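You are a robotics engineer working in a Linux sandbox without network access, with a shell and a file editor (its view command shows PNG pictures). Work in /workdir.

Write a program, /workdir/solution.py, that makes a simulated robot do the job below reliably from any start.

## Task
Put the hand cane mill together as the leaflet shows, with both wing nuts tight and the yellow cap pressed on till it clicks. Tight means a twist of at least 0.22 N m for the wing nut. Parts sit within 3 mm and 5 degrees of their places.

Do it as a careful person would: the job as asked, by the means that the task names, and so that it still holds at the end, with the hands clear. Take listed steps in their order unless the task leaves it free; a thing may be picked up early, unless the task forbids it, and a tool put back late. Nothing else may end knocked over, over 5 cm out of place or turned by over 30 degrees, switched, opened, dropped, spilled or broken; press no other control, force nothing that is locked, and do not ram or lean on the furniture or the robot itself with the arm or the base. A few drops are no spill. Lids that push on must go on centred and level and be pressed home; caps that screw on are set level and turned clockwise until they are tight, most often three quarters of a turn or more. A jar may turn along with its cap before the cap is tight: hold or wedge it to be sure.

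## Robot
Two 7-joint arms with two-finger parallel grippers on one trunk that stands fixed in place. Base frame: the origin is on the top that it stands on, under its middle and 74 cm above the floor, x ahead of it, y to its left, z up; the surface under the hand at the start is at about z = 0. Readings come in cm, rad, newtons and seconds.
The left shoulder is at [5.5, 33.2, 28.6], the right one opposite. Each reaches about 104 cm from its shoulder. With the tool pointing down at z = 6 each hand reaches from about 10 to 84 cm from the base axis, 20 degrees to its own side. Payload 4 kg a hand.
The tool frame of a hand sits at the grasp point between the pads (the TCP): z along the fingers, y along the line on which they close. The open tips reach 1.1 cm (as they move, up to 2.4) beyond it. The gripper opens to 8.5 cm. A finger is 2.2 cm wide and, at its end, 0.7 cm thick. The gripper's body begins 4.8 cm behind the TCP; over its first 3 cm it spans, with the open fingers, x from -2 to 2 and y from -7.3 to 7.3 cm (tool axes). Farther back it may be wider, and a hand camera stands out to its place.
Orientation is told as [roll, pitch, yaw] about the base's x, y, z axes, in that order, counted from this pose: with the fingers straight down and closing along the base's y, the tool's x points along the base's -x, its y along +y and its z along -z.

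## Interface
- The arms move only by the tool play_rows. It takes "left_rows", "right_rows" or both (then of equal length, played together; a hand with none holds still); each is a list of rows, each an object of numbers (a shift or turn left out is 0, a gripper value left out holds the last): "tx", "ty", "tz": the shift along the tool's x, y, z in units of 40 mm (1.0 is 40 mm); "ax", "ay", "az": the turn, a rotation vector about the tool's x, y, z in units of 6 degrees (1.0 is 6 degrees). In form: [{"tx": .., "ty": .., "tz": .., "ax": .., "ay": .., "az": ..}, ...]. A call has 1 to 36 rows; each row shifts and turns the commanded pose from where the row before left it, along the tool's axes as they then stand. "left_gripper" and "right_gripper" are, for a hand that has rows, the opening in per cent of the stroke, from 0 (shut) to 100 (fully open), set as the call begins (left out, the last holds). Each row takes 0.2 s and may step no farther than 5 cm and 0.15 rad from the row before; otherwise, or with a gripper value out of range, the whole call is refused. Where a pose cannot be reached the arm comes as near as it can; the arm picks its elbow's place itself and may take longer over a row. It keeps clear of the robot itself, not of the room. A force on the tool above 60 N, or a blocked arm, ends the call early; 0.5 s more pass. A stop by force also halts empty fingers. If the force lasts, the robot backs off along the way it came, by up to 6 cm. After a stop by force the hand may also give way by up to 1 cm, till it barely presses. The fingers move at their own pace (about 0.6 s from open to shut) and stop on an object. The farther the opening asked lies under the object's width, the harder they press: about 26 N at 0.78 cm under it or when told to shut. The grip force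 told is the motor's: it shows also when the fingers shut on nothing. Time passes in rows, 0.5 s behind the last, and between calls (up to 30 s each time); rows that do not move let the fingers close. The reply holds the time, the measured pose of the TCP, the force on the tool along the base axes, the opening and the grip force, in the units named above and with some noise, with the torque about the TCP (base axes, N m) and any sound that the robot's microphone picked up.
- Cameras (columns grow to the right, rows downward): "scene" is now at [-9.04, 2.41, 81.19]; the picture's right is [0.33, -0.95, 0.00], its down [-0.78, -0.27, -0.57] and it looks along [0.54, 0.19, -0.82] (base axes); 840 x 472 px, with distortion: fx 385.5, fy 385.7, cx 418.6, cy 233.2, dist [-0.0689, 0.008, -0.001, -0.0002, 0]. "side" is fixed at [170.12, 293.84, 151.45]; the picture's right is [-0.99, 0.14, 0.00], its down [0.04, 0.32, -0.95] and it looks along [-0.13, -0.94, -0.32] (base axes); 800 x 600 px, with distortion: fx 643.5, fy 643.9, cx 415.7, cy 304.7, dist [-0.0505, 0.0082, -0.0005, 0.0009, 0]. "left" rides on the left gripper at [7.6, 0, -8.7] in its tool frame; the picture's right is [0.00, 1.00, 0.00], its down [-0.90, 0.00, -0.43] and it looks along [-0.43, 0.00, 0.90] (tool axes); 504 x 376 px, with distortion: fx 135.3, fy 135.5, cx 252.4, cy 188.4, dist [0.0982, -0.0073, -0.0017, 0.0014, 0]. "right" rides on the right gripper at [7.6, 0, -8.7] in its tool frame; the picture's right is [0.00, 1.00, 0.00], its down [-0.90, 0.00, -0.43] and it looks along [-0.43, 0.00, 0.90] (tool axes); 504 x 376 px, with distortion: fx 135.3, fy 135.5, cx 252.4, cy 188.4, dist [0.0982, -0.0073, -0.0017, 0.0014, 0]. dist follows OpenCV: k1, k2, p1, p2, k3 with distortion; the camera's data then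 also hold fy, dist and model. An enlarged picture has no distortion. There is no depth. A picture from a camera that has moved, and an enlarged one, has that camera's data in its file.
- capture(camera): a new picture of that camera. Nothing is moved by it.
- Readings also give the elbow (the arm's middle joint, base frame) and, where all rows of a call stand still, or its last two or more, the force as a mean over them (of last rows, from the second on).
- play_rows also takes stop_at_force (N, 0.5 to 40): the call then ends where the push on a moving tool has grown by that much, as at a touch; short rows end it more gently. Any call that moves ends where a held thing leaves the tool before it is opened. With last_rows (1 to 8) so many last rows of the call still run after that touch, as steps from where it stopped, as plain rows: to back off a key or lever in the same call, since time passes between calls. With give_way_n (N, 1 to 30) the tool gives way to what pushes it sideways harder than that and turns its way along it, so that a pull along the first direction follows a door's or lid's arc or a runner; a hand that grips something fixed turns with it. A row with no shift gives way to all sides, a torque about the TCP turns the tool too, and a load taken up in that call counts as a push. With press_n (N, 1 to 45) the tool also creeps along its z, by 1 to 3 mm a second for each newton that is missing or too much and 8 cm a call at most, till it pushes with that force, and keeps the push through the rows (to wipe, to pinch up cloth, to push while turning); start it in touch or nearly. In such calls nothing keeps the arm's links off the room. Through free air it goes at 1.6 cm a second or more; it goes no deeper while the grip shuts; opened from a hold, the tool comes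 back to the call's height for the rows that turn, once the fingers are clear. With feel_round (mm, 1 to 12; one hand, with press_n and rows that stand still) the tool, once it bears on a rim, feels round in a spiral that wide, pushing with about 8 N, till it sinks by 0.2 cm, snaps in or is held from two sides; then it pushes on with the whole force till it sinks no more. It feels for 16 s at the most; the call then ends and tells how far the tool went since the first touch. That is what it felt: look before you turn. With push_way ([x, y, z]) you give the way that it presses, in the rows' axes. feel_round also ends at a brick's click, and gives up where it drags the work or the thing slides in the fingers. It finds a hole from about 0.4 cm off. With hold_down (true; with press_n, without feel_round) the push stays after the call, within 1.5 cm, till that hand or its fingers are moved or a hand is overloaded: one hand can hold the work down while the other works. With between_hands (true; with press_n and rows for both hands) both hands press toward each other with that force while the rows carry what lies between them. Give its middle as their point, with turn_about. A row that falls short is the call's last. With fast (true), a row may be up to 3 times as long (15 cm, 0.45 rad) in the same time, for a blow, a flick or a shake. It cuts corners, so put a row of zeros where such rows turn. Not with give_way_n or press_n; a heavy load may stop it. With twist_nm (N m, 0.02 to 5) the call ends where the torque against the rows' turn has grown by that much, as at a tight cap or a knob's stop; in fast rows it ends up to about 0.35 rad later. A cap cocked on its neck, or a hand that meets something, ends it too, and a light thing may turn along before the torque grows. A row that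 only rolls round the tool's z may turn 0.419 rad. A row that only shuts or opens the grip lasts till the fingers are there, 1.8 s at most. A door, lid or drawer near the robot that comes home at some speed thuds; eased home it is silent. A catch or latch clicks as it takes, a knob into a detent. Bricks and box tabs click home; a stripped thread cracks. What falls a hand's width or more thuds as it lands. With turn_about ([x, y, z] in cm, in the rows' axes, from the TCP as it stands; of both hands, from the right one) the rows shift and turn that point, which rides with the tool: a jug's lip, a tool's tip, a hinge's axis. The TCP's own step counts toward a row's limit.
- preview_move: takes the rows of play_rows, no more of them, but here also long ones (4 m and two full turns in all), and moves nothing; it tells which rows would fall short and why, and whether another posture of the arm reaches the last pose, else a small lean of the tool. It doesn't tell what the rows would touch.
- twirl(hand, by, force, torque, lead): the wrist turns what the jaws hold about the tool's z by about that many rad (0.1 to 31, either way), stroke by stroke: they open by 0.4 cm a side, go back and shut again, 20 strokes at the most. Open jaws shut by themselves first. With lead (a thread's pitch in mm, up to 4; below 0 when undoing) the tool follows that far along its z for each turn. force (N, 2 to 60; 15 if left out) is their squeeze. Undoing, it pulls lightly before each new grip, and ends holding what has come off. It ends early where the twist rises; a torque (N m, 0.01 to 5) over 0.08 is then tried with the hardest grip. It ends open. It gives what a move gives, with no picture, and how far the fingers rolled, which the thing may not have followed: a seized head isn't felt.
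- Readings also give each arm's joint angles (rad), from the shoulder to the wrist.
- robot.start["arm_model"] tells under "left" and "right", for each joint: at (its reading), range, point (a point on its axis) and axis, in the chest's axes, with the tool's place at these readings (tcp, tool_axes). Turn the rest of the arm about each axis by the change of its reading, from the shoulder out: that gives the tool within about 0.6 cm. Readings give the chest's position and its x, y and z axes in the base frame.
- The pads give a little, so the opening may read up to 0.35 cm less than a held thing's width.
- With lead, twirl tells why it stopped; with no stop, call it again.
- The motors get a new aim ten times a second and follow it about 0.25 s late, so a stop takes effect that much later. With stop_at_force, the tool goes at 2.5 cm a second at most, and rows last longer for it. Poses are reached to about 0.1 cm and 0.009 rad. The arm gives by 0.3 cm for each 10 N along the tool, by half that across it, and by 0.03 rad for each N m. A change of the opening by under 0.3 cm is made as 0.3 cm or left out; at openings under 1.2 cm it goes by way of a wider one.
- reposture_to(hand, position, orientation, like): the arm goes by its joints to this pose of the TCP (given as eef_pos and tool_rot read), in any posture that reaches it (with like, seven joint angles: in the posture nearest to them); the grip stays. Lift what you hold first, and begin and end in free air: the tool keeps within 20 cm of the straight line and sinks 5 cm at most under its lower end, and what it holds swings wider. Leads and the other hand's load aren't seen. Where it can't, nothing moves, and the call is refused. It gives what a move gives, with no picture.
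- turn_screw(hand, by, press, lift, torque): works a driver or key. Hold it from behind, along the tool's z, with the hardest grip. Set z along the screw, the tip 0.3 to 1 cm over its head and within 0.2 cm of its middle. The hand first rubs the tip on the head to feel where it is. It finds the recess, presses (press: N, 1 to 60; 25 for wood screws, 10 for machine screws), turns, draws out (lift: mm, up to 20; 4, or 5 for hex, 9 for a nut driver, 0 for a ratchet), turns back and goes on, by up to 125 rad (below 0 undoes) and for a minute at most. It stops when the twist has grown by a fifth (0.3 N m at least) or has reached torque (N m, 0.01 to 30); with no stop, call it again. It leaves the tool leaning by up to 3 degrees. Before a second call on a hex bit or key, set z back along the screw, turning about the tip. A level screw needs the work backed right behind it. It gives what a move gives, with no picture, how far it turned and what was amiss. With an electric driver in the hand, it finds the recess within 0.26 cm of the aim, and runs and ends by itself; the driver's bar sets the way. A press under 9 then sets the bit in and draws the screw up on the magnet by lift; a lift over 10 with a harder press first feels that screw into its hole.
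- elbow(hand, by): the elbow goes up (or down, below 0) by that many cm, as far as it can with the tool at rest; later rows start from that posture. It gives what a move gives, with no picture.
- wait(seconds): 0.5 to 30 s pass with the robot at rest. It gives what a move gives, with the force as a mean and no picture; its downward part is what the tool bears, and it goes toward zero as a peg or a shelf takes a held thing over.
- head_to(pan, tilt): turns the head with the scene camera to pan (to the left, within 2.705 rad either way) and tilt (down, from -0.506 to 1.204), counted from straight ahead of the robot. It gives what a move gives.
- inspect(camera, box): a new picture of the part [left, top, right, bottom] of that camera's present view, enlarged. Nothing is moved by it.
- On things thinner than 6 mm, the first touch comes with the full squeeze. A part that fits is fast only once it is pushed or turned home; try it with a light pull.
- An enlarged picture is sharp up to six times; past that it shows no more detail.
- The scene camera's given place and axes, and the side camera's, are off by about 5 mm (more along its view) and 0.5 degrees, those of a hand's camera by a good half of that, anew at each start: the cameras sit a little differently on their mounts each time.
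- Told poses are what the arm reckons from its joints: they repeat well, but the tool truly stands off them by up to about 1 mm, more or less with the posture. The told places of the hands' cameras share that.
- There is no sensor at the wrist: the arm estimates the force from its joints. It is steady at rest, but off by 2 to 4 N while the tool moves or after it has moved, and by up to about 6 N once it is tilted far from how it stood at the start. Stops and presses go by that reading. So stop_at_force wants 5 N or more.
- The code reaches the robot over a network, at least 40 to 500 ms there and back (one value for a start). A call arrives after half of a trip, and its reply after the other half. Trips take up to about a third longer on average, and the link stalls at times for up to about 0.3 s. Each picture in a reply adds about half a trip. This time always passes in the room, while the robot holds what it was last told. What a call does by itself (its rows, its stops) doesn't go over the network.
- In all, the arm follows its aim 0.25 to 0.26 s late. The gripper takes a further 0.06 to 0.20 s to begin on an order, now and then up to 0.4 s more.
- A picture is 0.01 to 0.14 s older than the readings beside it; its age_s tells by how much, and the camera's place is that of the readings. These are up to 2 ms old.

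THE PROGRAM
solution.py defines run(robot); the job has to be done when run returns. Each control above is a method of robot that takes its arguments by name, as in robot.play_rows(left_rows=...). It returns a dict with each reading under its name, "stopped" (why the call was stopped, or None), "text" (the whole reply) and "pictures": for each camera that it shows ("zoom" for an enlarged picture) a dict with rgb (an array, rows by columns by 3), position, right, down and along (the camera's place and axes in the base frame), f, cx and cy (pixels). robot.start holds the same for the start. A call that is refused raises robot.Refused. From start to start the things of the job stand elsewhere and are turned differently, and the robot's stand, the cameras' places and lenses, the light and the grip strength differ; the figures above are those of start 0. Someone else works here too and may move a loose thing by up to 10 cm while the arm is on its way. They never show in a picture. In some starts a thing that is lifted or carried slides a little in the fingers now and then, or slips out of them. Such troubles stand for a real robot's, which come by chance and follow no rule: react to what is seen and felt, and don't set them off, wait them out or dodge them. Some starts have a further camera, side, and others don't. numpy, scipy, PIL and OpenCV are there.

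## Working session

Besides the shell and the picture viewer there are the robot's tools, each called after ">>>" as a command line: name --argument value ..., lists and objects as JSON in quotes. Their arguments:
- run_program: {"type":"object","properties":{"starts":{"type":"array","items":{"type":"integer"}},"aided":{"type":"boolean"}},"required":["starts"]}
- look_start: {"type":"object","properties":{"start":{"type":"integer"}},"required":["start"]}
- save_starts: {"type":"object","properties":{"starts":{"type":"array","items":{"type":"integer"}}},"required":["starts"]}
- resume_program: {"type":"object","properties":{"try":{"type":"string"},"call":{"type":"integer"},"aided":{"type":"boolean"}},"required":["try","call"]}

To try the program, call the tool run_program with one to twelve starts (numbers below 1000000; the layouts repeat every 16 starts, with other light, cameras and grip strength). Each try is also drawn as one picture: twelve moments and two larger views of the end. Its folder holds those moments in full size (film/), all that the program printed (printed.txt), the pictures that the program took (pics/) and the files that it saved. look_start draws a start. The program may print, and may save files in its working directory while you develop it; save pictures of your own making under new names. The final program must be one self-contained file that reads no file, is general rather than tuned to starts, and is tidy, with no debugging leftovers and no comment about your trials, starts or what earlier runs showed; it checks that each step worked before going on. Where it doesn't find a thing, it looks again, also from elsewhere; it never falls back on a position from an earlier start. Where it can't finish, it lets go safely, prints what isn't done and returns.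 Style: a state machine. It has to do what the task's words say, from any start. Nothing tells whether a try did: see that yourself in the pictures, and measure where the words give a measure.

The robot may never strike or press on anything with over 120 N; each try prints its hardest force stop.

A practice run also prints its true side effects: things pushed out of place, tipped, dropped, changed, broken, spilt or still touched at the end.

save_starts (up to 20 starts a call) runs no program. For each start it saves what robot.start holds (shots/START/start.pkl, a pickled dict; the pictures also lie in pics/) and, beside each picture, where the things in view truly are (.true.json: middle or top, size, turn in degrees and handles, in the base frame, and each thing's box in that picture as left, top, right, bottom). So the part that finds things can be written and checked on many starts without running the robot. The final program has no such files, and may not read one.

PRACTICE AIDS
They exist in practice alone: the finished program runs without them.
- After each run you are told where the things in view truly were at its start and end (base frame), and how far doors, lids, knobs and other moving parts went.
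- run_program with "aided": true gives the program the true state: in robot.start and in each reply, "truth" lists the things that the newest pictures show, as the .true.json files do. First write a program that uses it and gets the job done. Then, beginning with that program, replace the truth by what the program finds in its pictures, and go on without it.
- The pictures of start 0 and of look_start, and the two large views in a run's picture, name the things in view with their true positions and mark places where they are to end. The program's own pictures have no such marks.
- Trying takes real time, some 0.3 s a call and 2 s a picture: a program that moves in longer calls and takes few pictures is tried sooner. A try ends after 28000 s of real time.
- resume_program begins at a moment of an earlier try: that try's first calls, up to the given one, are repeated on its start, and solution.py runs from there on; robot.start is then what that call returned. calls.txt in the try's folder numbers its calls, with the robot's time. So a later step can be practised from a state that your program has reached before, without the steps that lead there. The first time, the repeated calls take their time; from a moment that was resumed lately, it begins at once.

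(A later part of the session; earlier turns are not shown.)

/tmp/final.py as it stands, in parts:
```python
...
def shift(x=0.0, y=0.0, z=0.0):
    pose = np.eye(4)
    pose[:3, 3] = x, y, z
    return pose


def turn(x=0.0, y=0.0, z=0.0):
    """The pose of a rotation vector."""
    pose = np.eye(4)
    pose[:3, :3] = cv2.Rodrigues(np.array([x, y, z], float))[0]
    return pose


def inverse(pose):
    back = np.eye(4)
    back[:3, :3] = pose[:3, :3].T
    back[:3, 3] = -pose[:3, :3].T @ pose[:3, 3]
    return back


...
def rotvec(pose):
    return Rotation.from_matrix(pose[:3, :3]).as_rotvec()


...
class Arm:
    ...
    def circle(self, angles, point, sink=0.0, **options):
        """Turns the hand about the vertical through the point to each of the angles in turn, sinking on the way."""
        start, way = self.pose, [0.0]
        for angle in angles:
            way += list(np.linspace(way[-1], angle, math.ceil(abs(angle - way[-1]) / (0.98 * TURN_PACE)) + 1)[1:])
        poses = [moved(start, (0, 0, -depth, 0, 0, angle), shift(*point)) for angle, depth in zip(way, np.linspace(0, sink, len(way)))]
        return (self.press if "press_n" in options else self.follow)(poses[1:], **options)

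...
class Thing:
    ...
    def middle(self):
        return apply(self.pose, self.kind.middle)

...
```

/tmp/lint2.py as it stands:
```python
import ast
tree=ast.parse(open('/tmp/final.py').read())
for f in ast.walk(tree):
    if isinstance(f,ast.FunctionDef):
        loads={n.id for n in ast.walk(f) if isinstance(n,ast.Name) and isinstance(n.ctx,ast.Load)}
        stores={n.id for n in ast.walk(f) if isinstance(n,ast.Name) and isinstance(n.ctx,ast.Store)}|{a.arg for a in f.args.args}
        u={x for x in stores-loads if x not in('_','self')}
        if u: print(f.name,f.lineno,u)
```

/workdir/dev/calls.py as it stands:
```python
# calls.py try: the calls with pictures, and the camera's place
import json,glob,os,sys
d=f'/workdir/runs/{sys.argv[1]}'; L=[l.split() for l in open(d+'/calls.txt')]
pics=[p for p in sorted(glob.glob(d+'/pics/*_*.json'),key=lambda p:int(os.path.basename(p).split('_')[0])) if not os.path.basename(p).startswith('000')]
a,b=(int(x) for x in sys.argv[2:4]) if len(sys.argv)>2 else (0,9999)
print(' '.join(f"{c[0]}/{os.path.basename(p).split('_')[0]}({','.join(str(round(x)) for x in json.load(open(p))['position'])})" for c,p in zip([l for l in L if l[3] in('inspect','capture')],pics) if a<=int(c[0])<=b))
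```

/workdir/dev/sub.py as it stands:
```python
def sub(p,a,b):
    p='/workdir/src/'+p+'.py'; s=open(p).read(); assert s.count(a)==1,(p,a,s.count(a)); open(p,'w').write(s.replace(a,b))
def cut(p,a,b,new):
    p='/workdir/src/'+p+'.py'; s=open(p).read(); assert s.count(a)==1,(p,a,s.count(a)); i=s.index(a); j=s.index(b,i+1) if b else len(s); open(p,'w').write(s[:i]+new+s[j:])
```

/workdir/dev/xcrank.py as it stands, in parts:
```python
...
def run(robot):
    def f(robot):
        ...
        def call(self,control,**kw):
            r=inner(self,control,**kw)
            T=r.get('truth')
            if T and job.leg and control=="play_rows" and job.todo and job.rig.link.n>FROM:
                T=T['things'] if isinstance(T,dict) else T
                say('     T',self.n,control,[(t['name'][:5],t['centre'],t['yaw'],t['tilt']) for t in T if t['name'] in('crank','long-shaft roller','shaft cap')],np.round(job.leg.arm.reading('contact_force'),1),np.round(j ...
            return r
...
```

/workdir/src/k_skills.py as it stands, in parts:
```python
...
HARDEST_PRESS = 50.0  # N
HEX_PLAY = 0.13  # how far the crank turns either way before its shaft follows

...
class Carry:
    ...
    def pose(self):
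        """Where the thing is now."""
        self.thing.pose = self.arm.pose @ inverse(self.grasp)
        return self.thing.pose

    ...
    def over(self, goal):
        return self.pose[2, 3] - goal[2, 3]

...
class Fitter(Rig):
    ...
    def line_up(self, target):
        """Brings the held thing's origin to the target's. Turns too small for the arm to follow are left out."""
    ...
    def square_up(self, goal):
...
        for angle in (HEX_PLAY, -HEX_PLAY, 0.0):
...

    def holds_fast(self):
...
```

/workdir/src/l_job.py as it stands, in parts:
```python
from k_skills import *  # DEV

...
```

```bash
cd /workdir; cut -c1-210 $(ls -d runs/*_start138 | tail -1)/log.txt | sed 's/play_rows //' | grep -v "^scene\|^left\|^right"
```

```text
10 CHOOSE 16 crank 3.23 ('crank', '[32.6 47.2 1.4]', 'left', False, 0, 0, None) 1293.00
13 sight 0.89 [.10 -.02 .00 -.00 .00 -.16]
14 down [.02 .03 .00 -.17 -.71 -.05]
17 check 0.89 [.00 -.00 -.02 .06 .33 .30] 1.79 -2.10
20 check 0.91 [.01 .00 .00 -.15 .04 .05] 1.79 -2.10
20 aim 0.71 [-.01 .15 .01 .00 .00 .11]
21 line 1 [.01 .01 -.00 .37 -.29 -.12]
22 lower 2.08
23 wiggle None [.02 .03 1.2 .17 -.39 -.52]
24 check 0.87 [.01 .00 -.01 .09 -1.5 .08] 1.79 3.40
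     T 25 [('long-', [40.0, 25.1, 13.2], 98.0, 0), ('crank', [40.0, 30.8, 24.2], 90.0, 1), ('shaft', [33.1, 67.9, 1.1], -161.0, 0)] [ 0.  -0.9 -1.6] [-0.06 -0.11 -0.03]
25 lower 1.25
     T 26 [('long-', [39.9, 25.0, 13.2], 95.0, 1), ('crank', [39.7, 30.6, 23.0], 91.0, 1), ('shaft', [33.1, 67.9, 1.1], -161.0, 0)] [-0.8 -0.9 -1.9] [ 0.08 -0.31  0.01]
26 feel it sank and bears again, or is held from two  [-.18 -.16 .04 -1.6 -1.2 .61]
27 check 0.85 [-.01 .00 -.02 .15 -.35 -.05] 1.79 -1.90
     T 28 [('long-', [39.9, 25.0, 13.2], 95.0, 1), ('crank', [39.7, 30.5, 23.1], 91.0, 0), ('shaft', [33.1, 67.9, 1.1], -161.0, 0)] [-1.  -1.3 -0.3] [ 0.15 -0.37 -0.04]
28 level [.00 .00 .00 -1.9 -1.1 .01] [-.01 .02 -.03 .16 -.05 .21]
     T 29 [('long-', [39.9, 25.0, 13.2], 95.0, 1), ('crank', [39.7, 30.5, 23.1], 91.0, 0), ('shaft', [33.1, 67.9, 1.1], -161.0, 0)] [-0.2 -1.1 -2.2] [ 0.06 -0.29 -0.06]
29 lower 0.03
     T 30 [('long-', [39.9, 25.0, 13.2], 95.0, 0), ('crank', [39.2, 30.5, 23.1], 97.0, 0), ('shaft', [33.1, 67.9, 1.1], -161.0, 0)] [-1.3 -0.4 -2. ] [ 0.14 -0.25 -0.05]
     T 31 [('long-', [39.9, 25.0, 13.2], 92.0, 0), ('crank', [40.4, 30.5, 23.1], 84.0, 0), ('shaft', [33.1, 67.9, 1.1], -161.0, 0)] [ 1.  -1.7 -0.9] [-0.02 -0.19 -0.04]
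     T 32 [('long-', [39.8, 25.0, 13.2], 92.0, 0), ('crank', [39.7, 30.5, 23.1], 90.0, 0), ('shaft', [33.1, 67.9, 1.1], -161.0, 0)] [-0.5 -1.2 -2.6] [ 0.17 -0.22 -0.08]
     T 33 [('long-', [39.9, 25.0, 13.2], 91.0, 1), ('crank', [39.7, 30.8, 22.8], 91.0, 3), ('shaft', [33.1, 67.9, 1.1], -161.0, 0)] [-1.1 -1.6 -0.1] [ 0.24 -0.21 -0.07]
     T 34 [('long-', [39.9, 25.0, 13.2], 91.0, 1), ('crank', [39.7, 30.8, 22.8], 91.0, 3), ('shaft', [33.1, 67.9, 1.1], -161.0, 0)] [-1.  -0.8 -0.3] [ 0.11 -0.45 -0.22]
35 sits 0.87 [-.10 -.01 .11 -5.0 -.15 1.5]
35 CHOOSE 17 cap 0.62 ('cap', '[33.1 67.8 1.1]', 'left', False, 0, 0, None) 1345.30
     T 36 [('long-', [39.9, 25.0, 13.2], 91.0, 1), ('crank', [39.7, 30.8, 22.8], 91.0, 3), ('shaft', [33.1, 67.9, 1.1], -161.0, 0)] [ 0.3 -1.3  0.3] [ 0.22 -0.18 -0.13]
     T 37 [('long-', [39.9, 25.0, 13.2], 91.0, 1), ('crank', [39.7, 30.8, 22.8], 91.0, 3), ('shaft', [33.1, 67.9, 1.1], -161.0, 0)] [ 0.4 -0.5  0.6] [ 0.18 -0.07 -0.01]
38 sight 0.91 [.06 .05 .00 -.00 .00 .00]
     T 39 [('long-', [39.9, 25.0, 13.2], 91.0, 1), ('crank', [39.7, 30.8, 22.8], 91.0, 3), ('shaft', [33.1, 67.9, 1.1], -161.0, 0)] [-1.1 -0.2  0.2] [ 0.15 -0.33 -0.07]
39 down [-.03 -.07 -.00 .00 -.00 -.02]
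     T 40 [('long-', [39.9, 25.0, 13.2], 91.0, 1), ('crank', [39.7, 30.8, 22.8], 91.0, 3), ('shaft', [33.2, 67.8, 1.1], -161.0, 0)] [-1.  -0.3  0.5] [ 0.16 -0.33 -0.07]
     T 41 [('long-', [39.9, 25.0, 13.2], 91.0, 1), ('crank', [39.7, 30.8, 22.8], 91.0, 3), ('shaft', [33.2, 67.9, 4.1], -161.0, 0)] [-0.7 -0.1  0.1] [ 0.23 -0.17 -0.24]
42 check 0.86 [-.04 .06 .03 -.24 -1.4 .37] 2.48 0.10
     T 43 [('long-', [39.9, 25.0, 13.2], 91.0, 1), ('crank', [39.7, 30.8, 22.8], 91.0, 3), ('shaft', [40.1, 24.9, 26.4], 94.0, 1)] [-0.8 -1.2  0.1] [ 0.34 -0.34 -0.15]
     T 44 [('long-', [39.9, 25.0, 13.2], 91.0, 1), ('crank', [39.7, 30.8, 22.8], 91.0, 3), ('shaft', [39.9, 25.0, 25.7], 94.0, 1)] [-0.6  0.4 -0.2] [ 0.03 -0.37  0.01]
45 check 0.89 [.01 .00 -.01 .02 .33 .39] 2.48 -0.20
45 aim 0.55 [-.12 .15 .01 -.00 .00 -.38]
     T 46 [('long-', [39.9, 25.0, 13.2], 91.0, 1), ('crank', [39.7, 30.8, 22.8], 91.0, 3), ('shaft', [39.8, 25.1, 24.1], 94.0, 1)] [ 0.8 -0.6 -0.3] [ 0.16 -0.08 -0.02]
46 line 1 [.01 -.02 -.04 -.37 -.29 .48]
     T 47 [('long-', [39.9, 25.0, 13.2], 92.0, 1), ('crank', [39.7, 30.7, 22.9], 92.0, 3), ('shaft', [39.9, 25.1, 22.8], 94.0, 1)] [-0.4 -0.4  2.5] [ 0.09 -0.25  0.06]
47 lower 0.07
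     T 48 [('long-', [39.9, 25.0, 13.2], 92.0, 1), ('crank', [39.7, 30.7, 22.9], 92.0, 3), ('shaft', [39.9, 25.1, 22.8], 95.0, 1)] [ 0.1 -0.4  1.6] [ 0.04 -0.26  0.06]
     T 49 [('long-', [39.9, 25.0, 13.2], 92.0, 1), ('crank', [39.7, 30.7, 22.9], 92.0, 3), ('shaft', [39.9, 25.1, 22.8], 95.0, 1)] [-0.7  0.2  0.9] [-0.06 -0.29 -0.31]
     T 50 [('long-', [39.9, 25.0, 13.2], 92.0, 1), ('crank', [39.7, 30.7, 22.9], 92.0, 3), ('shaft', [39.9, 25.1, 22.8], 95.0, 1)] [-0.5 -0.3  0.9] [ 0.06 -0.43 -0.2 ]
     T 51 [('long-', [39.9, 25.0, 13.2], 92.0, 1), ('crank', [39.7, 30.7, 22.9], 92.0, 3), ('shaft', [39.9, 25.1, 22.8], 95.0, 1)] [-2.2 -0.5 -0.2] [ 0.09 -0.63 -0.07]
     T 52 [('long-', [39.9, 25.0, 13.2], 92.0, 1), ('crank', [39.7, 30.7, 22.9], 92.0, 3), ('shaft', [39.9, 25.1, 22.8], 95.0, 1)] [-1.4 -0.1  1. ] [ 0.06 -0.56 -0.07]
     T 53 [('long-', [39.9, 25.0, 13.2], 92.0, 1), ('crank', [39.7, 30.7, 22.9], 92.0, 3), ('shaft', [39.9, 25.1, 22.8], 95.0, 1)] [-1.  -0.4  0.2] [ 0.16 -0.5  -0.05]
     T 54 [('long-', [39.9, 25.0, 13.2], 92.0, 1), ('crank', [39.7, 30.7, 22.9], 92.0, 3), ('shaft', [39.9, 25.1, 22.8], 95.0, 0)] [-1.  -0.5  1.1] [ 0.13 -0.48 -0.06]
     T 55 [('long-', [39.9, 25.0, 13.2], 92.0, 1), ('crank', [39.7, 30.7, 22.9], 92.0, 3), ('shaft', [39.9, 25.1, 22.8], 95.0, 0)] [-1.5 -0.3  4.4] [ 0.12 -0.5  -0.06]
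     T 56 [('long-', [39.9, 25.0, 13.2], 92.0, 0), ('crank', [39.7, 30.7, 22.9], 92.0, 3), ('shaft', [40.0, 25.1, 22.8], 95.0, 0)] [-2.1 -1.6  8.3] [ 0.13 -0.55 -0.04]
     T 57 [('long-', [39.9, 25.0, 13.2], 92.0, 0), ('crank', [39.8, 30.7, 22.9], 92.0, 3), ('shaft', [40.0, 25.0, 22.7], 95.0, 0)] [-3.  -0.3 12.2] [ 0.14 -0.45 -0.07]
     T 58 [('long-', [39.9, 25.0, 13.2], 92.0, 0), ('crank', [39.8, 30.7, 22.9], 92.0, 3), ('shaft', [40.0, 25.0, 22.7], 95.0, 0)] [-3.9 -0.8 16.7] [ 0.12 -0.41 -0.07]
     T 59 [('long-', [40.0, 25.0, 13.2], 92.0, 0), ('crank', [39.8, 30.7, 22.9], 92.0, 3), ('shaft', [40.0, 25.0, 22.7], 95.0, 0)] [-3.4  0.1 18.8] [ 0.16 -0.44 -0.06]
     T 60 [('long-', [40.0, 25.0, 13.2], 92.0, 1), ('crank', [39.9, 30.6, 22.9], 92.0, 3), ('shaft', [40.1, 25.0, 22.7], 95.0, 1)] [-4.2 -0.4 25. ] [ 0.06 -0.49 -0.11]
61 * 1387.3 heard: snap
     T 61 [('long-', [40.0, 25.0, 13.2], 92.0, 1), ('crank', [39.9, 30.6, 22.9], 92.0, 3), ('shaft', [40.1, 25.0, 22.6], 95.0, 1)] [-4.7  0.2 27. ] [ 0.06 -0.38 -0.1 ]
61 press ['heard: snap'] 27.20 [.23 -.13 -.72 -.19 -1.2 -.20]
     T 62 [('long-', [39.9, 25.0, 13.2], 92.0, 0), ('crank', [39.8, 30.7, 22.9], 92.0, 3), ('shaft', [40.0, 25.0, 22.6], 95.0, 0)] [-0.7 -0.5 -0.5] [ 0.21 -0.28 -0.2 ]
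63 sits 0.93 [.11 -.10 .03 .32 .15 1.8]
  P end [39.73, 25.24, 28.6] [-0.7 -0.5 -0.5] [('beari', [40.0, 25.0, 14.9], 90.0, 0), ('crank', [39.8, 30.7, 22.9], 92.0, 3), ('shaft', [40.0, 25.0, 22.6], 95.0, 0)]
  P held [39.92, 25.16, 24.34] [0.3 0.  1.2] [('beari', [40.0, 25.0, 14.9], 90.0, 0), ('crank', [39.7, 30.7, 22.9], 92.0, 3), ('shaft', [39.9, 25.0, 22.6], 95.0, 0)]
  P [0.3 0. ] [40.04, 25.12, 24.32] [-1.9  0.5  1.4] [('beari', [40.0, 25.0, 14.9], 90.0, 0), ('crank', [39.8, 30.7, 22.9], 92.0, 3), ('shaft', [40.0, 25.0, 22.6], 95.0, 0)]
  P [0.21 0.21] [40.07, 25.27, 24.37] [-2.9 -2.3  1. ] [('beari', [40.0, 25.0, 14.9], 90.0, 0), ('crank', [39.9, 30.8, 22.8], 92.0, 3), ('shaft', [40.0, 25.1, 22.7], 94.0, 1)]
  P [0.  0.3] [39.94, 25.41, 24.33] [ 0.4 -3.3  0.2] [('beari', [40.0, 25.0, 14.9], 90.0, 0), ('crank', [39.8, 31.0, 22.8], 92.0, 4), ('shaft', [39.9, 25.3, 22.7], 94.0, 1)]
  P [-0.21  0.21] [39.85, 25.43, 24.36] [ 1.9 -2.8  0.1] [('beari', [40.0, 25.0, 14.9], 90.0, 0), ('crank', [39.6, 31.0, 22.8], 92.0, 4), ('shaft', [39.9, 25.3, 22.7], 95.0, 1)]
  P [-0.3  0. ] [39.69, 25.36, 24.38] [6.  1.3 0. ] [('beari', [40.0, 25.0, 14.9], 90.0, 0), ('crank', [39.5, 30.9, 22.8], 92.0, 4), ('shaft', [39.7, 25.2, 22.7], 95.0, 1)]
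  P [-0.21 -0.21] [39.66, 25.08, 24.37] [ 7.   4.3 -0.6] [('beari', [40.0, 25.0, 14.9], 90.0, 0), ('crank', [39.4, 30.6, 22.9], 92.0, 3), ('shaft', [39.6, 25.0, 22.7], 95.0, 1)]
  P [-0.  -0.3] [39.72, 24.9, 24.38] [3.9 5.5 0.7] [('beari', [40.0, 25.0, 14.9], 90.0, 0), ('crank', [39.5, 30.4, 23.0], 92.0, 2), ('shaft', [39.7, 24.8, 22.7], 95.0, 1)]
  P [ 0.21 -0.21] [39.84, 24.84, 24.35] [0.3 4.6 1.6] [('beari', [40.0, 25.0, 14.9], 90.0, 0), ('crank', [39.6, 30.4, 23.0], 92.0, 2), ('shaft', [39.8, 24.7, 22.7], 95.0, 1)]
  P [0.5 0. ] [40.2, 24.94, 24.35] [-2.6  1.1  3.1] [('beari', [40.0, 25.0, 14.9], 90.0, 0), ('crank', [40.0, 30.5, 22.9], 92.0, 2), ('shaft', [40.2, 24.8, 22.6], 95.0, 0)]
  P [0.35 0.35] [40.22, 25.36, 24.36] [-4.  -3.3 -0.1] [('beari', [40.0, 25.0, 14.9], 90.0, 0), ('crank', [40.0, 30.9, 22.8], 92.0, 4), ('shaft', [40.2, 25.2, 22.7], 95.0, 1)]
  P [0.  0.5] [40.09, 25.41, 24.36] [ 0.3 -7.3  1.4] [('beari', [40.0, 25.0, 14.9], 90.0, 0), ('crank', [39.9, 30.9, 22.8], 92.0, 4), ('shaft', [40.1, 25.3, 22.7], 95.0, 1)]
  P [-0.35  0.35] [39.73, 25.41, 24.37] [ 5.4 -6.7  0.3] [('beari', [40.0, 25.0, 14.9], 90.0, 0), ('crank', [39.5, 30.9, 22.8], 92.0, 4), ('shaft', [39.7, 25.3, 22.7], 95.0, 2)]
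  P [-0.5  0. ] [39.65, 25.37, 24.38] [11.6 -3.6 -0.4] [('beari', [40.0, 25.0, 14.9], 90.0, 0), ('crank', [39.3, 30.9, 22.8], 93.0, 4), ('shaft', [39.7, 25.3, 22.7], 96.0, 2)]
  P [-0.35 -0.35] [39.6, 25.28, 24.4] [14.6  5.3  0. ] [('beari', [40.0, 25.0, 14.9], 90.0, 0), ('crank', [39.3, 30.8, 22.9], 93.0, 4), ('shaft', [39.6, 25.2, 22.7], 96.0, 2)]
  P [-0.  -0.5] [39.63, 24.84, 24.41] [8.4 9.6 0.9] [('beari', [40.0, 25.0, 14.9], 90.0, 0), ('crank', [39.3, 30.3, 23.0], 93.0, 2), ('shaft', [39.6, 24.7, 22.7], 96.0, 2)]
  P [ 0.35 -0.35] [39.79, 24.76, 24.39] [-0.4 10.3  5.9] [('beari', [40.0, 25.0, 14.9], 90.0, 0), ('crank', [39.5, 30.3, 23.0], 92.0, 2), ('shaft', [39.8, 24.6, 22.7], 95.0, 1)]
  P back [39.83, 24.81, 24.38] [0.3 4.3 5.8] [('beari', [40.0, 25.0, 14.9], 90.0, 0), ('crank', [39.6, 30.3, 23.0], 92.0, 2), ('shaft', [39.8, 24.7, 22.7], 95.0, 1)]
  P open [39.83, 24.86, 24.37] [-1.   0.5  0.3] [('beari', [40.0, 25.0, 14.9], 90.0, 0), ('crank', [39.7, 30.9, 22.8], 93.0, 4), ('shaft', [40.0, 25.3, 22.7], 95.0, 1)]
  P up [39.7, 24.89, 28.16] [-0.1  0.1  0.7] [('beari', [40.0, 25.0, 14.9], 90.0, 0), ('crank', [39.7, 30.9, 22.8], 93.0, 4), ('shaft', [40.0, 25.3, 22.7], 95.0, 1)]
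! The mill is put together.
```

```bash
cd /workdir; cat > /tmp/ed.py <<'EOF'
exec(open('/workdir/dev/sub.py').read())
sub('k_skills','''        """Turns the held crank to the goal's heading, by way of both ends of its play so that the shaft comes to stand in the middle."""
        carry = self.carry
        for angle in (HEX_PLAY, -HEX_PLAY, 0.0):
            carry.arm.circle([angle - rotvec(inverse(goal) @ carry.pose)[2]], carry.pose[:3, 3])
''','''        """Turns the held crank through both ends of its play, which leaves its shaft in the middle, and lines it up."""
        target = shift(z=self.carry.over(goal)) @ goal
        for angle in (HEX_PLAY, -HEX_PLAY, 0.0):
            self.line_up(target @ turn(z=angle))
''')
sub('k_skills','HEX_PLAY = 0.11','HEX_PLAY = 0.13')
EOF
python3 /tmp/ed.py; python3 dev/calls.py 077_start141 570 9999;  python3 dev/calls.py 076_start132 545 9999
echo "LAYOUT=10; FROM=24" > /tmp/job.py; python3 dev/build.py dev/hooks.py dev/x1.py /tmp/job.py dev/xcrank.py
```

```text
571/627(22,7,12) 574/630(40,35,31) 579/635(40,35,27) 583/639(40,35,28) 586/642(48,48,17) 590/646(48,48,12) 593/649(35,12,33) 600/656(35,12,29) 605/662(35,11,36) 608/665(42,42,15) 612/669(42,43,14) 615/672(35,12,36) 620/677(35,13,34) 623/680(35,13,35) 627/684(35,13,33) 641/698(35,13,38)
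545/599(34,63,12) 548/602(39,9,30) 556/610(39,9,28) 559/613(30,48,12) 563/618(30,48,12) 566/621(41,41,31) 572/627(41,41,28) 575/630(29,73,20) 579/634(29,73,15) 582/637(40,35,37) 586/641(40,35,33) 591/646(40,34,40) 594/650(28,75,15) 598/654(28,75,14) 602/658(40,18,36) 618/674(40,17,38)
2329 lines
```

>>> resume_program --try "077_start138" --call 549 --aided true

```text
start 138: the program ran to its end; ended at 1395 s after 70 calls; force stops 0; side effects: none; picture: runs/080_start138/film.png
truly, at the start (base frame, cm): flanged bush middle [53.6, -13.0, 1.3], turned 103.0 degrees; flanged bush middle [54.2, 23.8, 1.3], turned 172.0 degrees; flanged bush middle [47.5, -23.7, 1.3], turned 90.0 degrees; flanged bush middle [33.9, -26.7, 1.3], turned 131.0 degrees; flanged bush middle [58.5, -3.9, 1.3], turned -67.0 degrees; flanged bush middle [60.9, -16.2, 1.3], turned 54.0 degrees; short-shaft roller middle [46.1, -8.9, 7.7], turned -5.0 degrees; gear middle [48.3, 62.6, 1.2], turned -24.0 degrees; long-shaft roller middle [51.0, 1.8, 9.4], turned -8.0 degrees; gear middle [47.8, 44.2, 1.2], turned 76.0 degrees; short-shaft roller middle [50.7, 11.5, 7.7], turned 47.0 degrees; gear middle [57.9, 40.8, 1.2], turned 49.0 degrees; bearing plate middle [22.1, 23.7, 0.7], turned -119.0 degrees; crank middle [31.6, 47.2, 3.9], turned -177.0 degrees; cane guide middle [61.1, 66.7, 4.5], turned -104.0 degrees; wing nut middle [43.3, 51.3, 0.7], turned 9.0 degrees
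truly, at the end (base frame, cm): short-shaft roller middle [40.0, 30.6, 11.5], turned 110.0 degrees; gear middle [40.0, 19.5, 18.0], turned 126.0 degrees; long-shaft roller middle [40.0, 25.0, 13.2], turned 92.0 degrees; gear middle [40.0, 30.6, 18.0], turned 43.0 degrees; short-shaft roller middle [40.0, 19.5, 11.5], turned 122.0 degrees; gear middle [40.0, 25.0, 18.0], turned 99.0 degrees; bearing plate middle [40.0, 25.0, 14.9], turned 90.0 degrees; crank middle [39.8, 30.7, 22.9], turned 92.0 degrees; cane guide middle [44.5, 22.3, 7.7], turned 91.0 degrees; wing nut middle [40.0, 12.5, 16.8], turned -151.0 degrees; wing nut middle [40.0, 37.5, 16.8], turned -87.0 degrees; shaft cap middle [40.0, 25.1, 22.6], turned 94.0 degrees; cane mill leaflet middle [10.3, 64.8, 13.3], turned 82.0 degrees
The mill is put together.
```

```bash
cd /workdir; cut -c1-150 $(ls -d runs/*_start138 | tail -1)/log.txt | sed 's/play_rows //' | grep -v "^scene\|^left\|^right" | awk '{k=$0; sub(/^ *T [0-9]+/,"",k); sub(/\)\] .*/,"",k); if (k!=p) print; p=k}'
```

```text
10 CHOOSE 16 crank 3.23 ('crank', '[32.6 47.2 1.4]', 'left', False, 0, 0, None) 1293.00
13 sight 0.89 [.08 .01 .00 -.00 .00 -.06]
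14 down [-.01 .04 .05 -.47 -.72 -.45]
17 check 0.88 [-.02 -.00 -.04 -.12 .38 .57] 1.79 -1.80
20 check 0.90 [-.01 .01 -.01 -.20 -.17 .04] 1.79 -2.00
20 aim 0.70 [.01 .16 .01 .00 .00 .00]
21 line 1 [-.02 -.02 -.00 .21 -.42 -.27]
22 lower 2.09
23 wiggle None [.04 -.05 1.3 .41 -.52 .13]
24 check 0.90 [.01 .01 -.02 .21 -1.5 .18] 1.79 5.10
     T 25 [('long-', [40.0, 25.1, 13.2], 98.0, 0), ('crank', [40.0, 30.7, 24.3], 90.0, 1), ('shaft', [33.1, 67.9, 1.1], -161.0, 0)] [-3.1 -1
25 lower 1.30
     T 26 [('long-', [40.0, 25.1, 13.2], 97.0, 0), ('crank', [39.9, 30.7, 23.0], 91.0, 1), ('shaft', [33.1, 67.9, 1.1], -161.0, 0)] [-0.6 -0
26 feel it sank and bears again, or is held from two  [-.02 -.11 .06 -1.3 -.13 1.4]
27 check 0.89 [.00 .01 .00 -.10 -.07 -.09] 1.79 -1.70
     T 28 [('long-', [40.0, 25.1, 13.2], 97.0, 0), ('crank', [39.9, 30.7, 23.1], 91.0, 1), ('shaft', [33.1, 67.9, 1.1], -161.0, 0)] [-1.4 -0
28 lower 0.08
     T 29 [('long-', [40.0, 25.1, 13.2], 97.0, 0), ('crank', [39.2, 30.7, 23.1], 98.0, 0), ('shaft', [33.1, 67.9, 1.1], -161.0, 0)] [-0.1 -1
29 line 1 [.00 -.01 -.03 .56 -.35 -.06]
     T 30 [('long-', [39.9, 25.1, 13.2], 92.0, 0), ('crank', [40.7, 30.7, 23.2], 83.0, 0), ('shaft', [33.1, 67.9, 1.1], -161.0, 0)] [-1.7 -3
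30 line 1 [-.01 -.01 .04 -.26 .21 .25]
     T 31 [('long-', [39.9, 25.1, 13.2], 92.0, 0), ('crank', [40.0, 30.7, 23.1], 90.0, 0), ('shaft', [33.1, 67.9, 1.1], -161.0, 0)] [-0.5 -2
31 line 1 [-.03 .01 -.04 -.19 .18 -.65]
     T 32 [('long-', [39.9, 25.1, 13.2], 91.0, 1), ('crank', [39.9, 30.9, 22.8], 91.0, 3), ('shaft', [33.1, 67.9, 1.1], -161.0, 0)] [-0.9  0
34 sits 0.88 [-.02 .03 .11 -4.9 -.34 1.9]
34 CHOOSE 17 cap 0.62 ('cap', '[33.1 67.8 1.1]', 'left', False, 0, 0, None) 1343.80
     T 35 [('long-', [39.9, 25.1, 13.2], 91.0, 1), ('crank', [39.9, 30.9, 22.8], 91.0, 3), ('shaft', [33.1, 67.9, 1.1], -161.0, 0)] [-1.5 -1
37 sight 0.90 [.07 .02 .00 -.00 .00 .00]
     T 38 [('long-', [39.9, 25.1, 13.2], 91.0, 1), ('crank', [39.9, 30.9, 22.8], 91.0, 3), ('shaft', [33.1, 67.9, 1.1], -161.0, 0)] [-0.8 -0
38 down [-.00 -.05 -.05 .14 .25 .28]
     T 39 [('long-', [39.9, 25.1, 13.2], 91.0, 1), ('crank', [39.9, 30.9, 22.8], 91.0, 3), ('shaft', [33.2, 67.8, 1.1], -161.0, 0)] [-0.6 -0
     T 40 [('long-', [39.9, 25.1, 13.2], 91.0, 1), ('crank', [39.9, 30.9, 22.8], 91.0, 3), ('shaft', [33.2, 67.8, 4.1], -161.0, 0)] [-0.6  1
41 check 0.86 [-.05 .06 .04 -.15 -1.5 .69] 2.48 -0.80
     T 42 [('long-', [39.9, 25.1, 13.2], 91.0, 1), ('crank', [39.9, 30.9, 22.8], 91.0, 3), ('shaft', [40.0, 25.0, 26.5], 95.0, 1)] [ 0.1 -0.
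     T 43 [('long-', [39.9, 25.1, 13.2], 91.0, 1), ('crank', [39.9, 30.9, 22.8], 91.0, 3), ('shaft', [40.0, 24.9, 25.8], 94.0, 1)] [ 0.3 -1.
44 check 0.90 [.02 -.00 -.03 .01 .41 .45] 2.48 -0.10
44 aim 0.57 [-.01 .21 .01 -.00 .00 -.21]
     T 45 [('long-', [39.9, 25.1, 13.2], 91.0, 1), ('crank', [39.9, 30.9, 22.8], 91.0, 3), ('shaft', [39.9, 25.1, 24.1], 94.0, 1)] [-1.   0.
     T 46 [('long-', [39.9, 25.1, 13.2], 91.0, 1), ('crank', [39.9, 30.9, 22.8], 91.0, 3), ('shaft', [40.0, 25.2, 24.2], 94.0, 1)] [-1.2 -0.
     T 47 [('long-', [39.9, 25.1, 13.2], 91.0, 1), ('crank', [39.9, 30.9, 22.8], 91.0, 3), ('shaft', [40.0, 25.2, 24.1], 94.0, 1)] [-1.2 -1.
47 line 3 [.02 .03 .01 -.47 .13 -.38]
     T 48 [('long-', [40.0, 25.1, 13.2], 91.0, 1), ('crank', [39.9, 30.8, 22.9], 91.0, 3), ('shaft', [40.0, 25.1, 22.8], 94.0, 1)] [-2.4 -0.
48 lower 0.10
     T 49 [('long-', [40.0, 25.1, 13.2], 91.0, 1), ('crank', [39.9, 30.8, 22.9], 91.0, 3), ('shaft', [40.0, 25.1, 22.8], 94.0, 1)] [-1.6 -0.
     T 56 [('long-', [40.0, 25.1, 13.2], 91.0, 1), ('crank', [39.9, 30.8, 22.9], 91.0, 3), ('shaft', [40.0, 25.1, 22.8], 94.0, 0)] [ 0.  -0.
     T 59 [('long-', [40.0, 25.0, 13.2], 91.0, 0), ('crank', [39.9, 30.8, 22.9], 91.0, 3), ('shaft', [40.0, 25.1, 22.7], 94.0, 0)] [-1.4  0.
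     T 60 [('long-', [40.0, 25.0, 13.2], 92.0, 0), ('crank', [39.9, 30.7, 22.9], 92.0, 3), ('shaft', [40.1, 25.1, 22.7], 94.0, 1)] [-2.9  0.
     T 61 [('long-', [40.0, 25.0, 13.2], 92.0, 0), ('crank', [39.9, 30.7, 22.9], 92.0, 3), ('shaft', [40.1, 25.0, 22.7], 94.0, 1)] [-3.   0.
62 * 1387.1 heard: snap
     T 62 [('long-', [40.0, 25.0, 13.2], 92.0, 0), ('crank', [39.9, 30.7, 22.9], 92.0, 3), ('shaft', [40.1, 25.0, 22.6], 94.0, 1)] [-3.8 -0.
62 press ['heard: snap'] 25.90 [.12 -.06 -.74 .00 -.50 .00]
     T 63 [('long-', [40.0, 25.0, 13.2], 92.0, 0), ('crank', [39.8, 30.7, 22.9], 92.0, 3), ('shaft', [40.0, 25.1, 22.6], 94.0, 0)] [-0.9 -0.
64 sits 0.92 [.02 -.11 .01 .52 .00 2.8]
! The mill is put together.
```

```bash
cd /workdir; sed -i 's/HEX_PLAY = 0.13/HEX_PLAY = 0.15/' src/k_skills.py; python3 dev/build.py; cp solution.py /tmp/final.py; python3 /tmp/lint2.py; python3 /tmp/lint.py | grep -v "unused local"; cp solution.py dev/final_081.py; rm -rf /tmp/src_081; cp -r src /tmp/src_081; diff dev/final_076.py solution.py
```

```text
2193 lines
undefined set()
unused globals {'run'}
unread attrs set()
triple blanks []
1676a1677
> HEX_PLAY = 0.15  # how far the crank turns either way before its shaft follows
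1882a1884,1889
>     def square_up(self, goal):
>         """Turns the held crank through both ends of its play, which leaves its shaft in the middle, and lines it up."""
>         target = shift(z=self.carry.over(goal)) @ goal
>         for angle in (HEX_PLAY, -HEX_PLAY, 0.0):
>             self.line_up(target @ turn(z=angle))
> 
2088c2095,2099
<         return self.tighten if self.seat.kind is NUT else self.release
---
>         return {NUT: self.tighten, CRANK: self.square_up}.get(self.seat.kind, self.release)
> 
>     def square_up(self):
>         self.rig.square_up(self.goal)
>         return self.release
```

>>> run_program --starts '[143,144,145,146,147,148]'

```text
start 143: the program ran to its end; ended at 1628 s after 665 calls; force stops 0; side effects: none; picture: runs/081_start143/film.png
truly, at the start (base frame, cm): flanged bush middle [48.2, -14.5, 1.3], turned 11.0 degrees; flanged bush middle [21.1, 18.5, 1.3], turned -120.0 degrees; flanged bush middle [51.7, -2.4, 1.3], turned -50.0 degrees; flanged bush middle [39.7, -23.3, 1.3], turned 46.0 degrees; flanged bush middle [37.1, 6.6, 1.3], turned -61.0 degrees; flanged bush middle [41.8, 15.0, 1.3], turned -85.0 degrees; short-shaft roller middle [40.3, -10.8, 7.7], turned 62.0 degrees; gear middle [43.5, 55.7, 1.2], turned -152.0 degrees; long-shaft roller middle [12.0, -23.4, 9.4], turned 66.0 degrees; gear middle [18.0, 35.2, 1.2], turned -135.0 degrees; short-shaft roller middle [12.2, 23.8, 7.7], turned -105.0 degrees; gear middle [17.7, 52.6, 1.2], turned 129.0 degrees; bearing plate middle [48.8, 26.7, 0.7], turned 91.0 degrees; crank middle [22.3, 68.1, 3.9], turned 105.0 degrees; cane guide middle [43.1, 72.2, 4.5], turned -156.0 degrees; wing nut middle [33.8, 66.8, 0.7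], turned 43.0 degrees
truly, at the end (base frame, cm): 
The mill is put together.

start 144: the program ran to its end; ended at 615 s after 260 calls; force stops 0; side effects: none; picture: runs/081_start144/film.png
truly, at the start (base frame, cm): flanged bush middle [50.0, 9.6, 1.3], turned 90.0 degrees; flanged bush middle [52.0, 2.1, 1.3], turned -7.0 degrees; flanged bush middle [61.3, -17.1, 1.3], turned 77.0 degrees; flanged bush middle [59.4, 11.9, 1.3], turned 27.0 degrees; flanged bush middle [56.0, -8.6, 1.3], turned 155.0 degrees; flanged bush middle [54.8, -12.9, 1.3], turned -75.0 degrees; short-shaft roller middle [28.8, 17.4, 7.7], turned -63.0 degrees; gear middle [59.6, 39.8, 1.2], turned 71.0 degrees; long-shaft roller middle [20.5, 19.5, 9.4], turned 99.0 degrees; gear middle [29.5, 37.2, 1.2], turned 6.0 degrees; short-shaft roller middle [43.8, -14.6, 2.6], turned -98.0 degrees; gear middle [35.5, 59.5, 1.2], turned 158.0 degrees; bearing plate middle [51.4, 31.7, 0.7], turned 94.0 degrees; crank middle [53.2, 69.4, 3.9], turned 132.0 degrees; cane guide middle [50.1, 60.0, 4.5], turned 171.0 degrees; wing nut middle [41.2, 44.0, 0.7], turned -136.0 degrees
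truly, at the end (base frame, cm): 
Setback: the wing nut lies another way
Setback: the right arm was stopped in row 4 (right hand): the held thing left the tool; the commanded pose is now the measured one
Setback: the plate cannot be taken as it seems to lie
Setback: the plate cannot be taken as it seems to lie
Setback: the plate cannot be taken as it seems to lie
Setback: the plate cannot be taken as it seems to lie
Not fitted: plate, bush, bush, bush, wing nut, wing nut, gear, gear, gear, crank, cap

start 145: the program ran to its end; ended at 1790 s after 699 calls; force stops 0; side effects: none; picture: runs/081_start145/film.png
truly, at the start (base frame, cm): flanged bush middle [23.2, -32.0, 1.3], turned -171.0 degrees; flanged bush middle [33.4, -20.5, 1.3], turned 101.0 degrees; flanged bush middle [29.2, -5.2, 1.3], turned -36.0 degrees; flanged bush middle [13.3, -23.3, 1.3], turned 6.0 degrees; flanged bush middle [15.9, 5.4, 1.3], turned 118.0 degrees; flanged bush middle [23.4, -27.9, 1.3], turned -86.0 degrees; short-shaft roller middle [17.0, 18.7, 7.7], turned 111.0 degrees; gear middle [54.7, 4.4, 1.2], turned -128.0 degrees; long-shaft roller middle [44.9, -6.2, 9.4], turned -173.0 degrees; gear middle [70.0, 17.2, 1.2], turned 131.0 degrees; short-shaft roller middle [25.9, -18.1, 2.6], turned -126.0 degrees; gear middle [57.2, 49.9, 1.2], turned 84.0 degrees; bearing plate middle [40.1, 24.7, 0.7], turned -139.0 degrees; crank middle [64.1, 43.6, 3.9], turned -112.0 degrees; cane guide middle [54.9, 37.6, 4.5], turned 140.0 degrees; wing nut middle [87.6, 33.4, 0.7], turned 39.0 degrees
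truly, at the end (base frame, cm): flanged bush middle [35.0, 6.7, 4.6], turned 130.0 degrees; flanged bush middle [39.0, 10.7, 15.6], turned -2.0 degrees; flanged bush middle [42.8, 14.6, 4.6], turned -7.0 degrees; flanged bush middle [35.0, 6.7, 15.6], turned -97.0 degrees; flanged bush middle [38.9, 10.7, 4.6], turned 105.0 degrees; flanged bush middle [42.8, 14.6, 15.6], turned 169.0 degrees; short-shaft roller middle [35.0, 6.7, 11.5], turned 89.0 degrees; gear middle [35.0, 6.7, 18.0], turned -99.0 degrees; long-shaft roller middle [38.9, 10.7, 13.2], turned -14.0 degrees; gear middle [42.9, 14.6, 18.0], turned -51.0 degrees; short-shaft roller middle [42.9, 14.6, 11.5], turned 17.0 degrees; gear middle [38.9, 10.7, 18.0], turned -65.0 degrees; bearing plate middle [39.0, 10.6, 14.9], turned -135.0 degrees; crank middle [42.9, 14.8, 22.9], turned 46.0 degrees; cane guide middle [40.1, 5.5, 7.7], turned -135.0 degrees; wing nut middle [47.7, 19.5, 16.8], turned 49.0 degrees
Setback: the left arm was stopped in row 7 (left hand): the held thing left the tool; the commanded pose is now the measured one
Setback: the short roller is not in the fingers
Setback: the left arm was stopped in row 5 (left hand): the held thing left the tool; the commanded pose is now the measured one
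The mill is put together.

start 146: the program ran to its end; ended at 1432 s after 606 calls; force stops 0; side effects: none; picture: runs/081_start146/film.png
truly, at the start (base frame, cm): flanged bush middle [43.4, 4.9, 1.3], turned -1.0 degrees; flanged bush middle [59.6, -23.6, 1.3], turned 90.0 degrees; flanged bush middle [47.0, -13.2, 1.3], turned -23.0 degrees; flanged bush middle [31.0, 23.9, 1.3], turned 165.0 degrees; flanged bush middle [49.9, 6.8, 1.3], turned -32.0 degrees; flanged bush middle [36.5, -25.5, 1.3], turned 127.0 degrees; short-shaft roller middle [20.2, 5.2, 7.7], turned 170.0 degrees; gear middle [32.9, 46.6, 1.2], turned 70.0 degrees; long-shaft roller middle [51.7, -21.8, 9.4], turned -81.0 degrees; gear middle [42.2, 49.8, 1.2], turned -49.0 degrees; short-shaft roller middle [54.9, -12.8, 7.7], turned 96.0 degrees; gear middle [56.5, 32.4, 1.2], turned -57.0 degrees; bearing plate middle [57.1, 9.1, 0.7], turned -94.0 degrees; crank middle [56.1, 61.8, 3.9], turned 30.0 degrees; cane guide middle [22.1, 25.1, 4.5], turned 47.0 degrees; wing nut middle [50.0, 53.2, 0.7], turned 113.0 degrees
truly, at the end (base frame, cm): flanged bush middle [40.0, 19.6, 15.6], turned -46.0 degrees; flanged bush middle [40.0, 30.6, 4.6], turned 29.0 degrees; flanged bush middle [40.0, 25.1, 15.6], turned 168.0 degrees; flanged bush middle [40.0, 30.7, 15.5], turned -112.0 degrees; flanged bush middle [40.0, 25.0, 4.6], turned -38.0 degrees; flanged bush middle [39.9, 19.5, 4.6], turned 112.0 degrees; short-shaft roller middle [40.0, 30.6, 11.5], turned -58.0 degrees; gear middle [40.0, 30.7, 18.0], turned 54.0 degrees; long-shaft roller middle [39.9, 25.1, 13.2], turned 91.0 degrees; gear middle [39.9, 25.1, 18.0], turned -142.0 degrees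; short-shaft roller middle [40.0, 19.6, 11.5], turned 135.0 degrees; gear middle [40.0, 19.6, 18.0], turned -174.0 degrees; bearing plate middle [40.1, 25.1, 14.9], turned 90.0 degrees; crank middle [39.8, 30.8, 22.9], turned 91.0 degrees; cane guide middle [44.5, 22.2, 7.7], turned -90.0 degrees; wing nut middle [40.0, 37.5, 16.8], turned -61.0 degrees
Setback: the plate lies another way
The mill is put together.

start 147: the program ran to its end; ended at 1502 s after 650 calls; force stops 0; side effects: none; picture: runs/081_start147/film.png
truly, at the start (base frame, cm): flanged bush middle [48.0, 12.2, 1.3], turned -68.0 degrees; flanged bush middle [41.2, 7.6, 1.3], turned 126.0 degrees; flanged bush middle [46.1, -23.0, 1.3], turned -33.0 degrees; flanged bush middle [16.3, 1.9, 1.3], turned -48.0 degrees; flanged bush middle [50.1, -15.8, 1.3], turned -103.0 degrees; flanged bush middle [15.5, -26.1, 1.3], turned -96.0 degrees; short-shaft roller middle [35.8, -9.9, 7.7], turned -76.0 degrees; gear middle [41.4, 54.7, 1.2], turned -180.0 degrees; long-shaft roller middle [16.2, 18.1, 9.4], turned 100.0 degrees; gear middle [32.8, 65.2, 1.2], turned -100.0 degrees; short-shaft roller middle [46.8, -6.9, 7.7], turned -102.0 degrees; gear middle [16.1, 27.6, 1.2], turned -172.0 degrees; bearing plate middle [42.6, 35.2, 0.7], turned 88.0 degrees; crank middle [18.9, 40.0, 3.9], turned -67.0 degrees; cane guide middle [30.8, 57.7, 4.5], turned -1.0 degrees; wing nut middle [21.7, 71.1, 0.7], turned 38.0 degrees
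truly, at the end (base frame, cm): flanged bush middle [30.0, 19.5, 4.6], turned 65.0 degrees; flanged bush middle [30.0, 25.1, 4.6], turned 113.0 degrees; flanged bush middle [30.1, 30.6, 15.6], turned 162.0 degrees; flanged bush middle [30.1, 19.5, 15.6], turned -100.0 degrees; flanged bush middle [30.0, 30.6, 4.6], turned -163.0 degrees; flanged bush middle [29.9, 25.1, 15.6], turned 173.0 degrees; short-shaft roller middle [30.0, 30.6, 11.5], turned -31.0 degrees; gear middle [30.1, 19.4, 18.0], turned 126.0 degrees; long-shaft roller middle [29.9, 25.1, 13.2], turned 90.0 degrees; gear middle [29.9, 25.1, 18.0], turned 96.0 degrees; short-shaft roller middle [30.1, 19.4, 11.5], turned -46.0 degrees; gear middle [30.0, 30.6, 18.0], turned -30.0 degrees; bearing plate middle [30.0, 25.1, 14.9], turned -90.0 degrees; crank middle [29.8, 30.8, 22.9], turned 90.0 degrees; cane guide middle [34.5, 22.3, 7.7], turned -90.0 degrees; wing nut middle [30.0, 12.5, 16.8], turned 0.0 degrees
Setback: the wing nut is not where it was
The mill is put together.

start 148: the program ran to its end; ended at 1491 s after 661 calls; force stops 0; side effects: none; picture: runs/081_start148/film.png
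truly, at the start (base frame, cm): flanged bush middle [60.8, -3.6, 1.3], turned 84.0 degrees; flanged bush middle [31.2, 11.9, 1.3], turned 48.0 degrees; flanged bush middle [46.4, -20.6, 1.3], turned 160.0 degrees; flanged bush middle [47.3, -7.0, 1.3], turned -171.0 degrees; flanged bush middle [53.6, -4.0, 1.3], turned -99.0 degrees; flanged bush middle [58.6, -11.1, 1.3], turned -158.0 degrees; short-shaft roller middle [37.4, -23.2, 2.6], turned 72.0 degrees; gear middle [24.9, 39.1, 1.2], turned -91.0 degrees; long-shaft roller middle [38.2, 7.3, 9.4], turned 168.0 degrees; gear middle [42.3, 67.4, 1.2], turned 88.0 degrees; short-shaft roller middle [53.8, 4.6, 7.7], turned -151.0 degrees; gear middle [29.4, 53.5, 1.2], turned 156.0 degrees; bearing plate middle [57.7, 30.3, 0.7], turned 88.0 degrees; crank middle [26.4, 69.6, 3.9], turned 53.0 degrees; cane guide middle [51.1, 64.9, 4.5], turned 104.0 degrees; wing nut middle [41.0, 56.0, 0.7], turned -173.0 degrees
truly, at the end (base frame, cm): flanged bush middle [40.0, 30.6, 4.6], turned 65.0 degrees; flanged bush middle [40.0, 30.6, 15.6], turned -127.0 degrees; flanged bush middle [40.0, 19.5, 15.6], turned -112.0 degrees; flanged bush middle [40.0, 25.0, 15.6], turned -140.0 degrees; flanged bush middle [40.0, 25.0, 4.6], turned -111.0 degrees; short-shaft roller middle [40.0, 30.6, 11.5], turned -120.0 degrees; gear middle [40.0, 30.6, 18.0], turned -66.0 degrees; long-shaft roller middle [40.0, 25.0, 13.2], turned -150.0 degrees; gear middle [40.0, 25.0, 18.0], turned -83.0 degrees; short-shaft roller middle [40.0, 19.6, 11.5], turned -60.0 degrees; gear middle [40.0, 19.5, 18.0], turned 6.0 degrees; bearing plate middle [39.9, 25.0, 14.9], turned -90.0 degrees; crank middle [39.9, 30.7, 22.9],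 turned 90.0 degrees; cane guide middle [44.5, 22.3, 7.7], turned -90.0 degrees; wing nut middle [40.0, 12.5, 16.8], turned -120.0 degrees; wing nut middle [40.0, 37.5, 16.8], turned 97.0 degrees
Setback: the wing nut has turned in the fingers
Setback: the wing nut lies another way
Setback: the wing nut has turned in the fingers
Setback: the wing nut is not in the fingers
Setback: the wing nut has turned in the fingers
Setback: the wing nut lies another way
Setback: the left arm was stopped in row 9 (left hand): the held thing left the tool; the commanded pose is now the measured one
The mill is put together.
```

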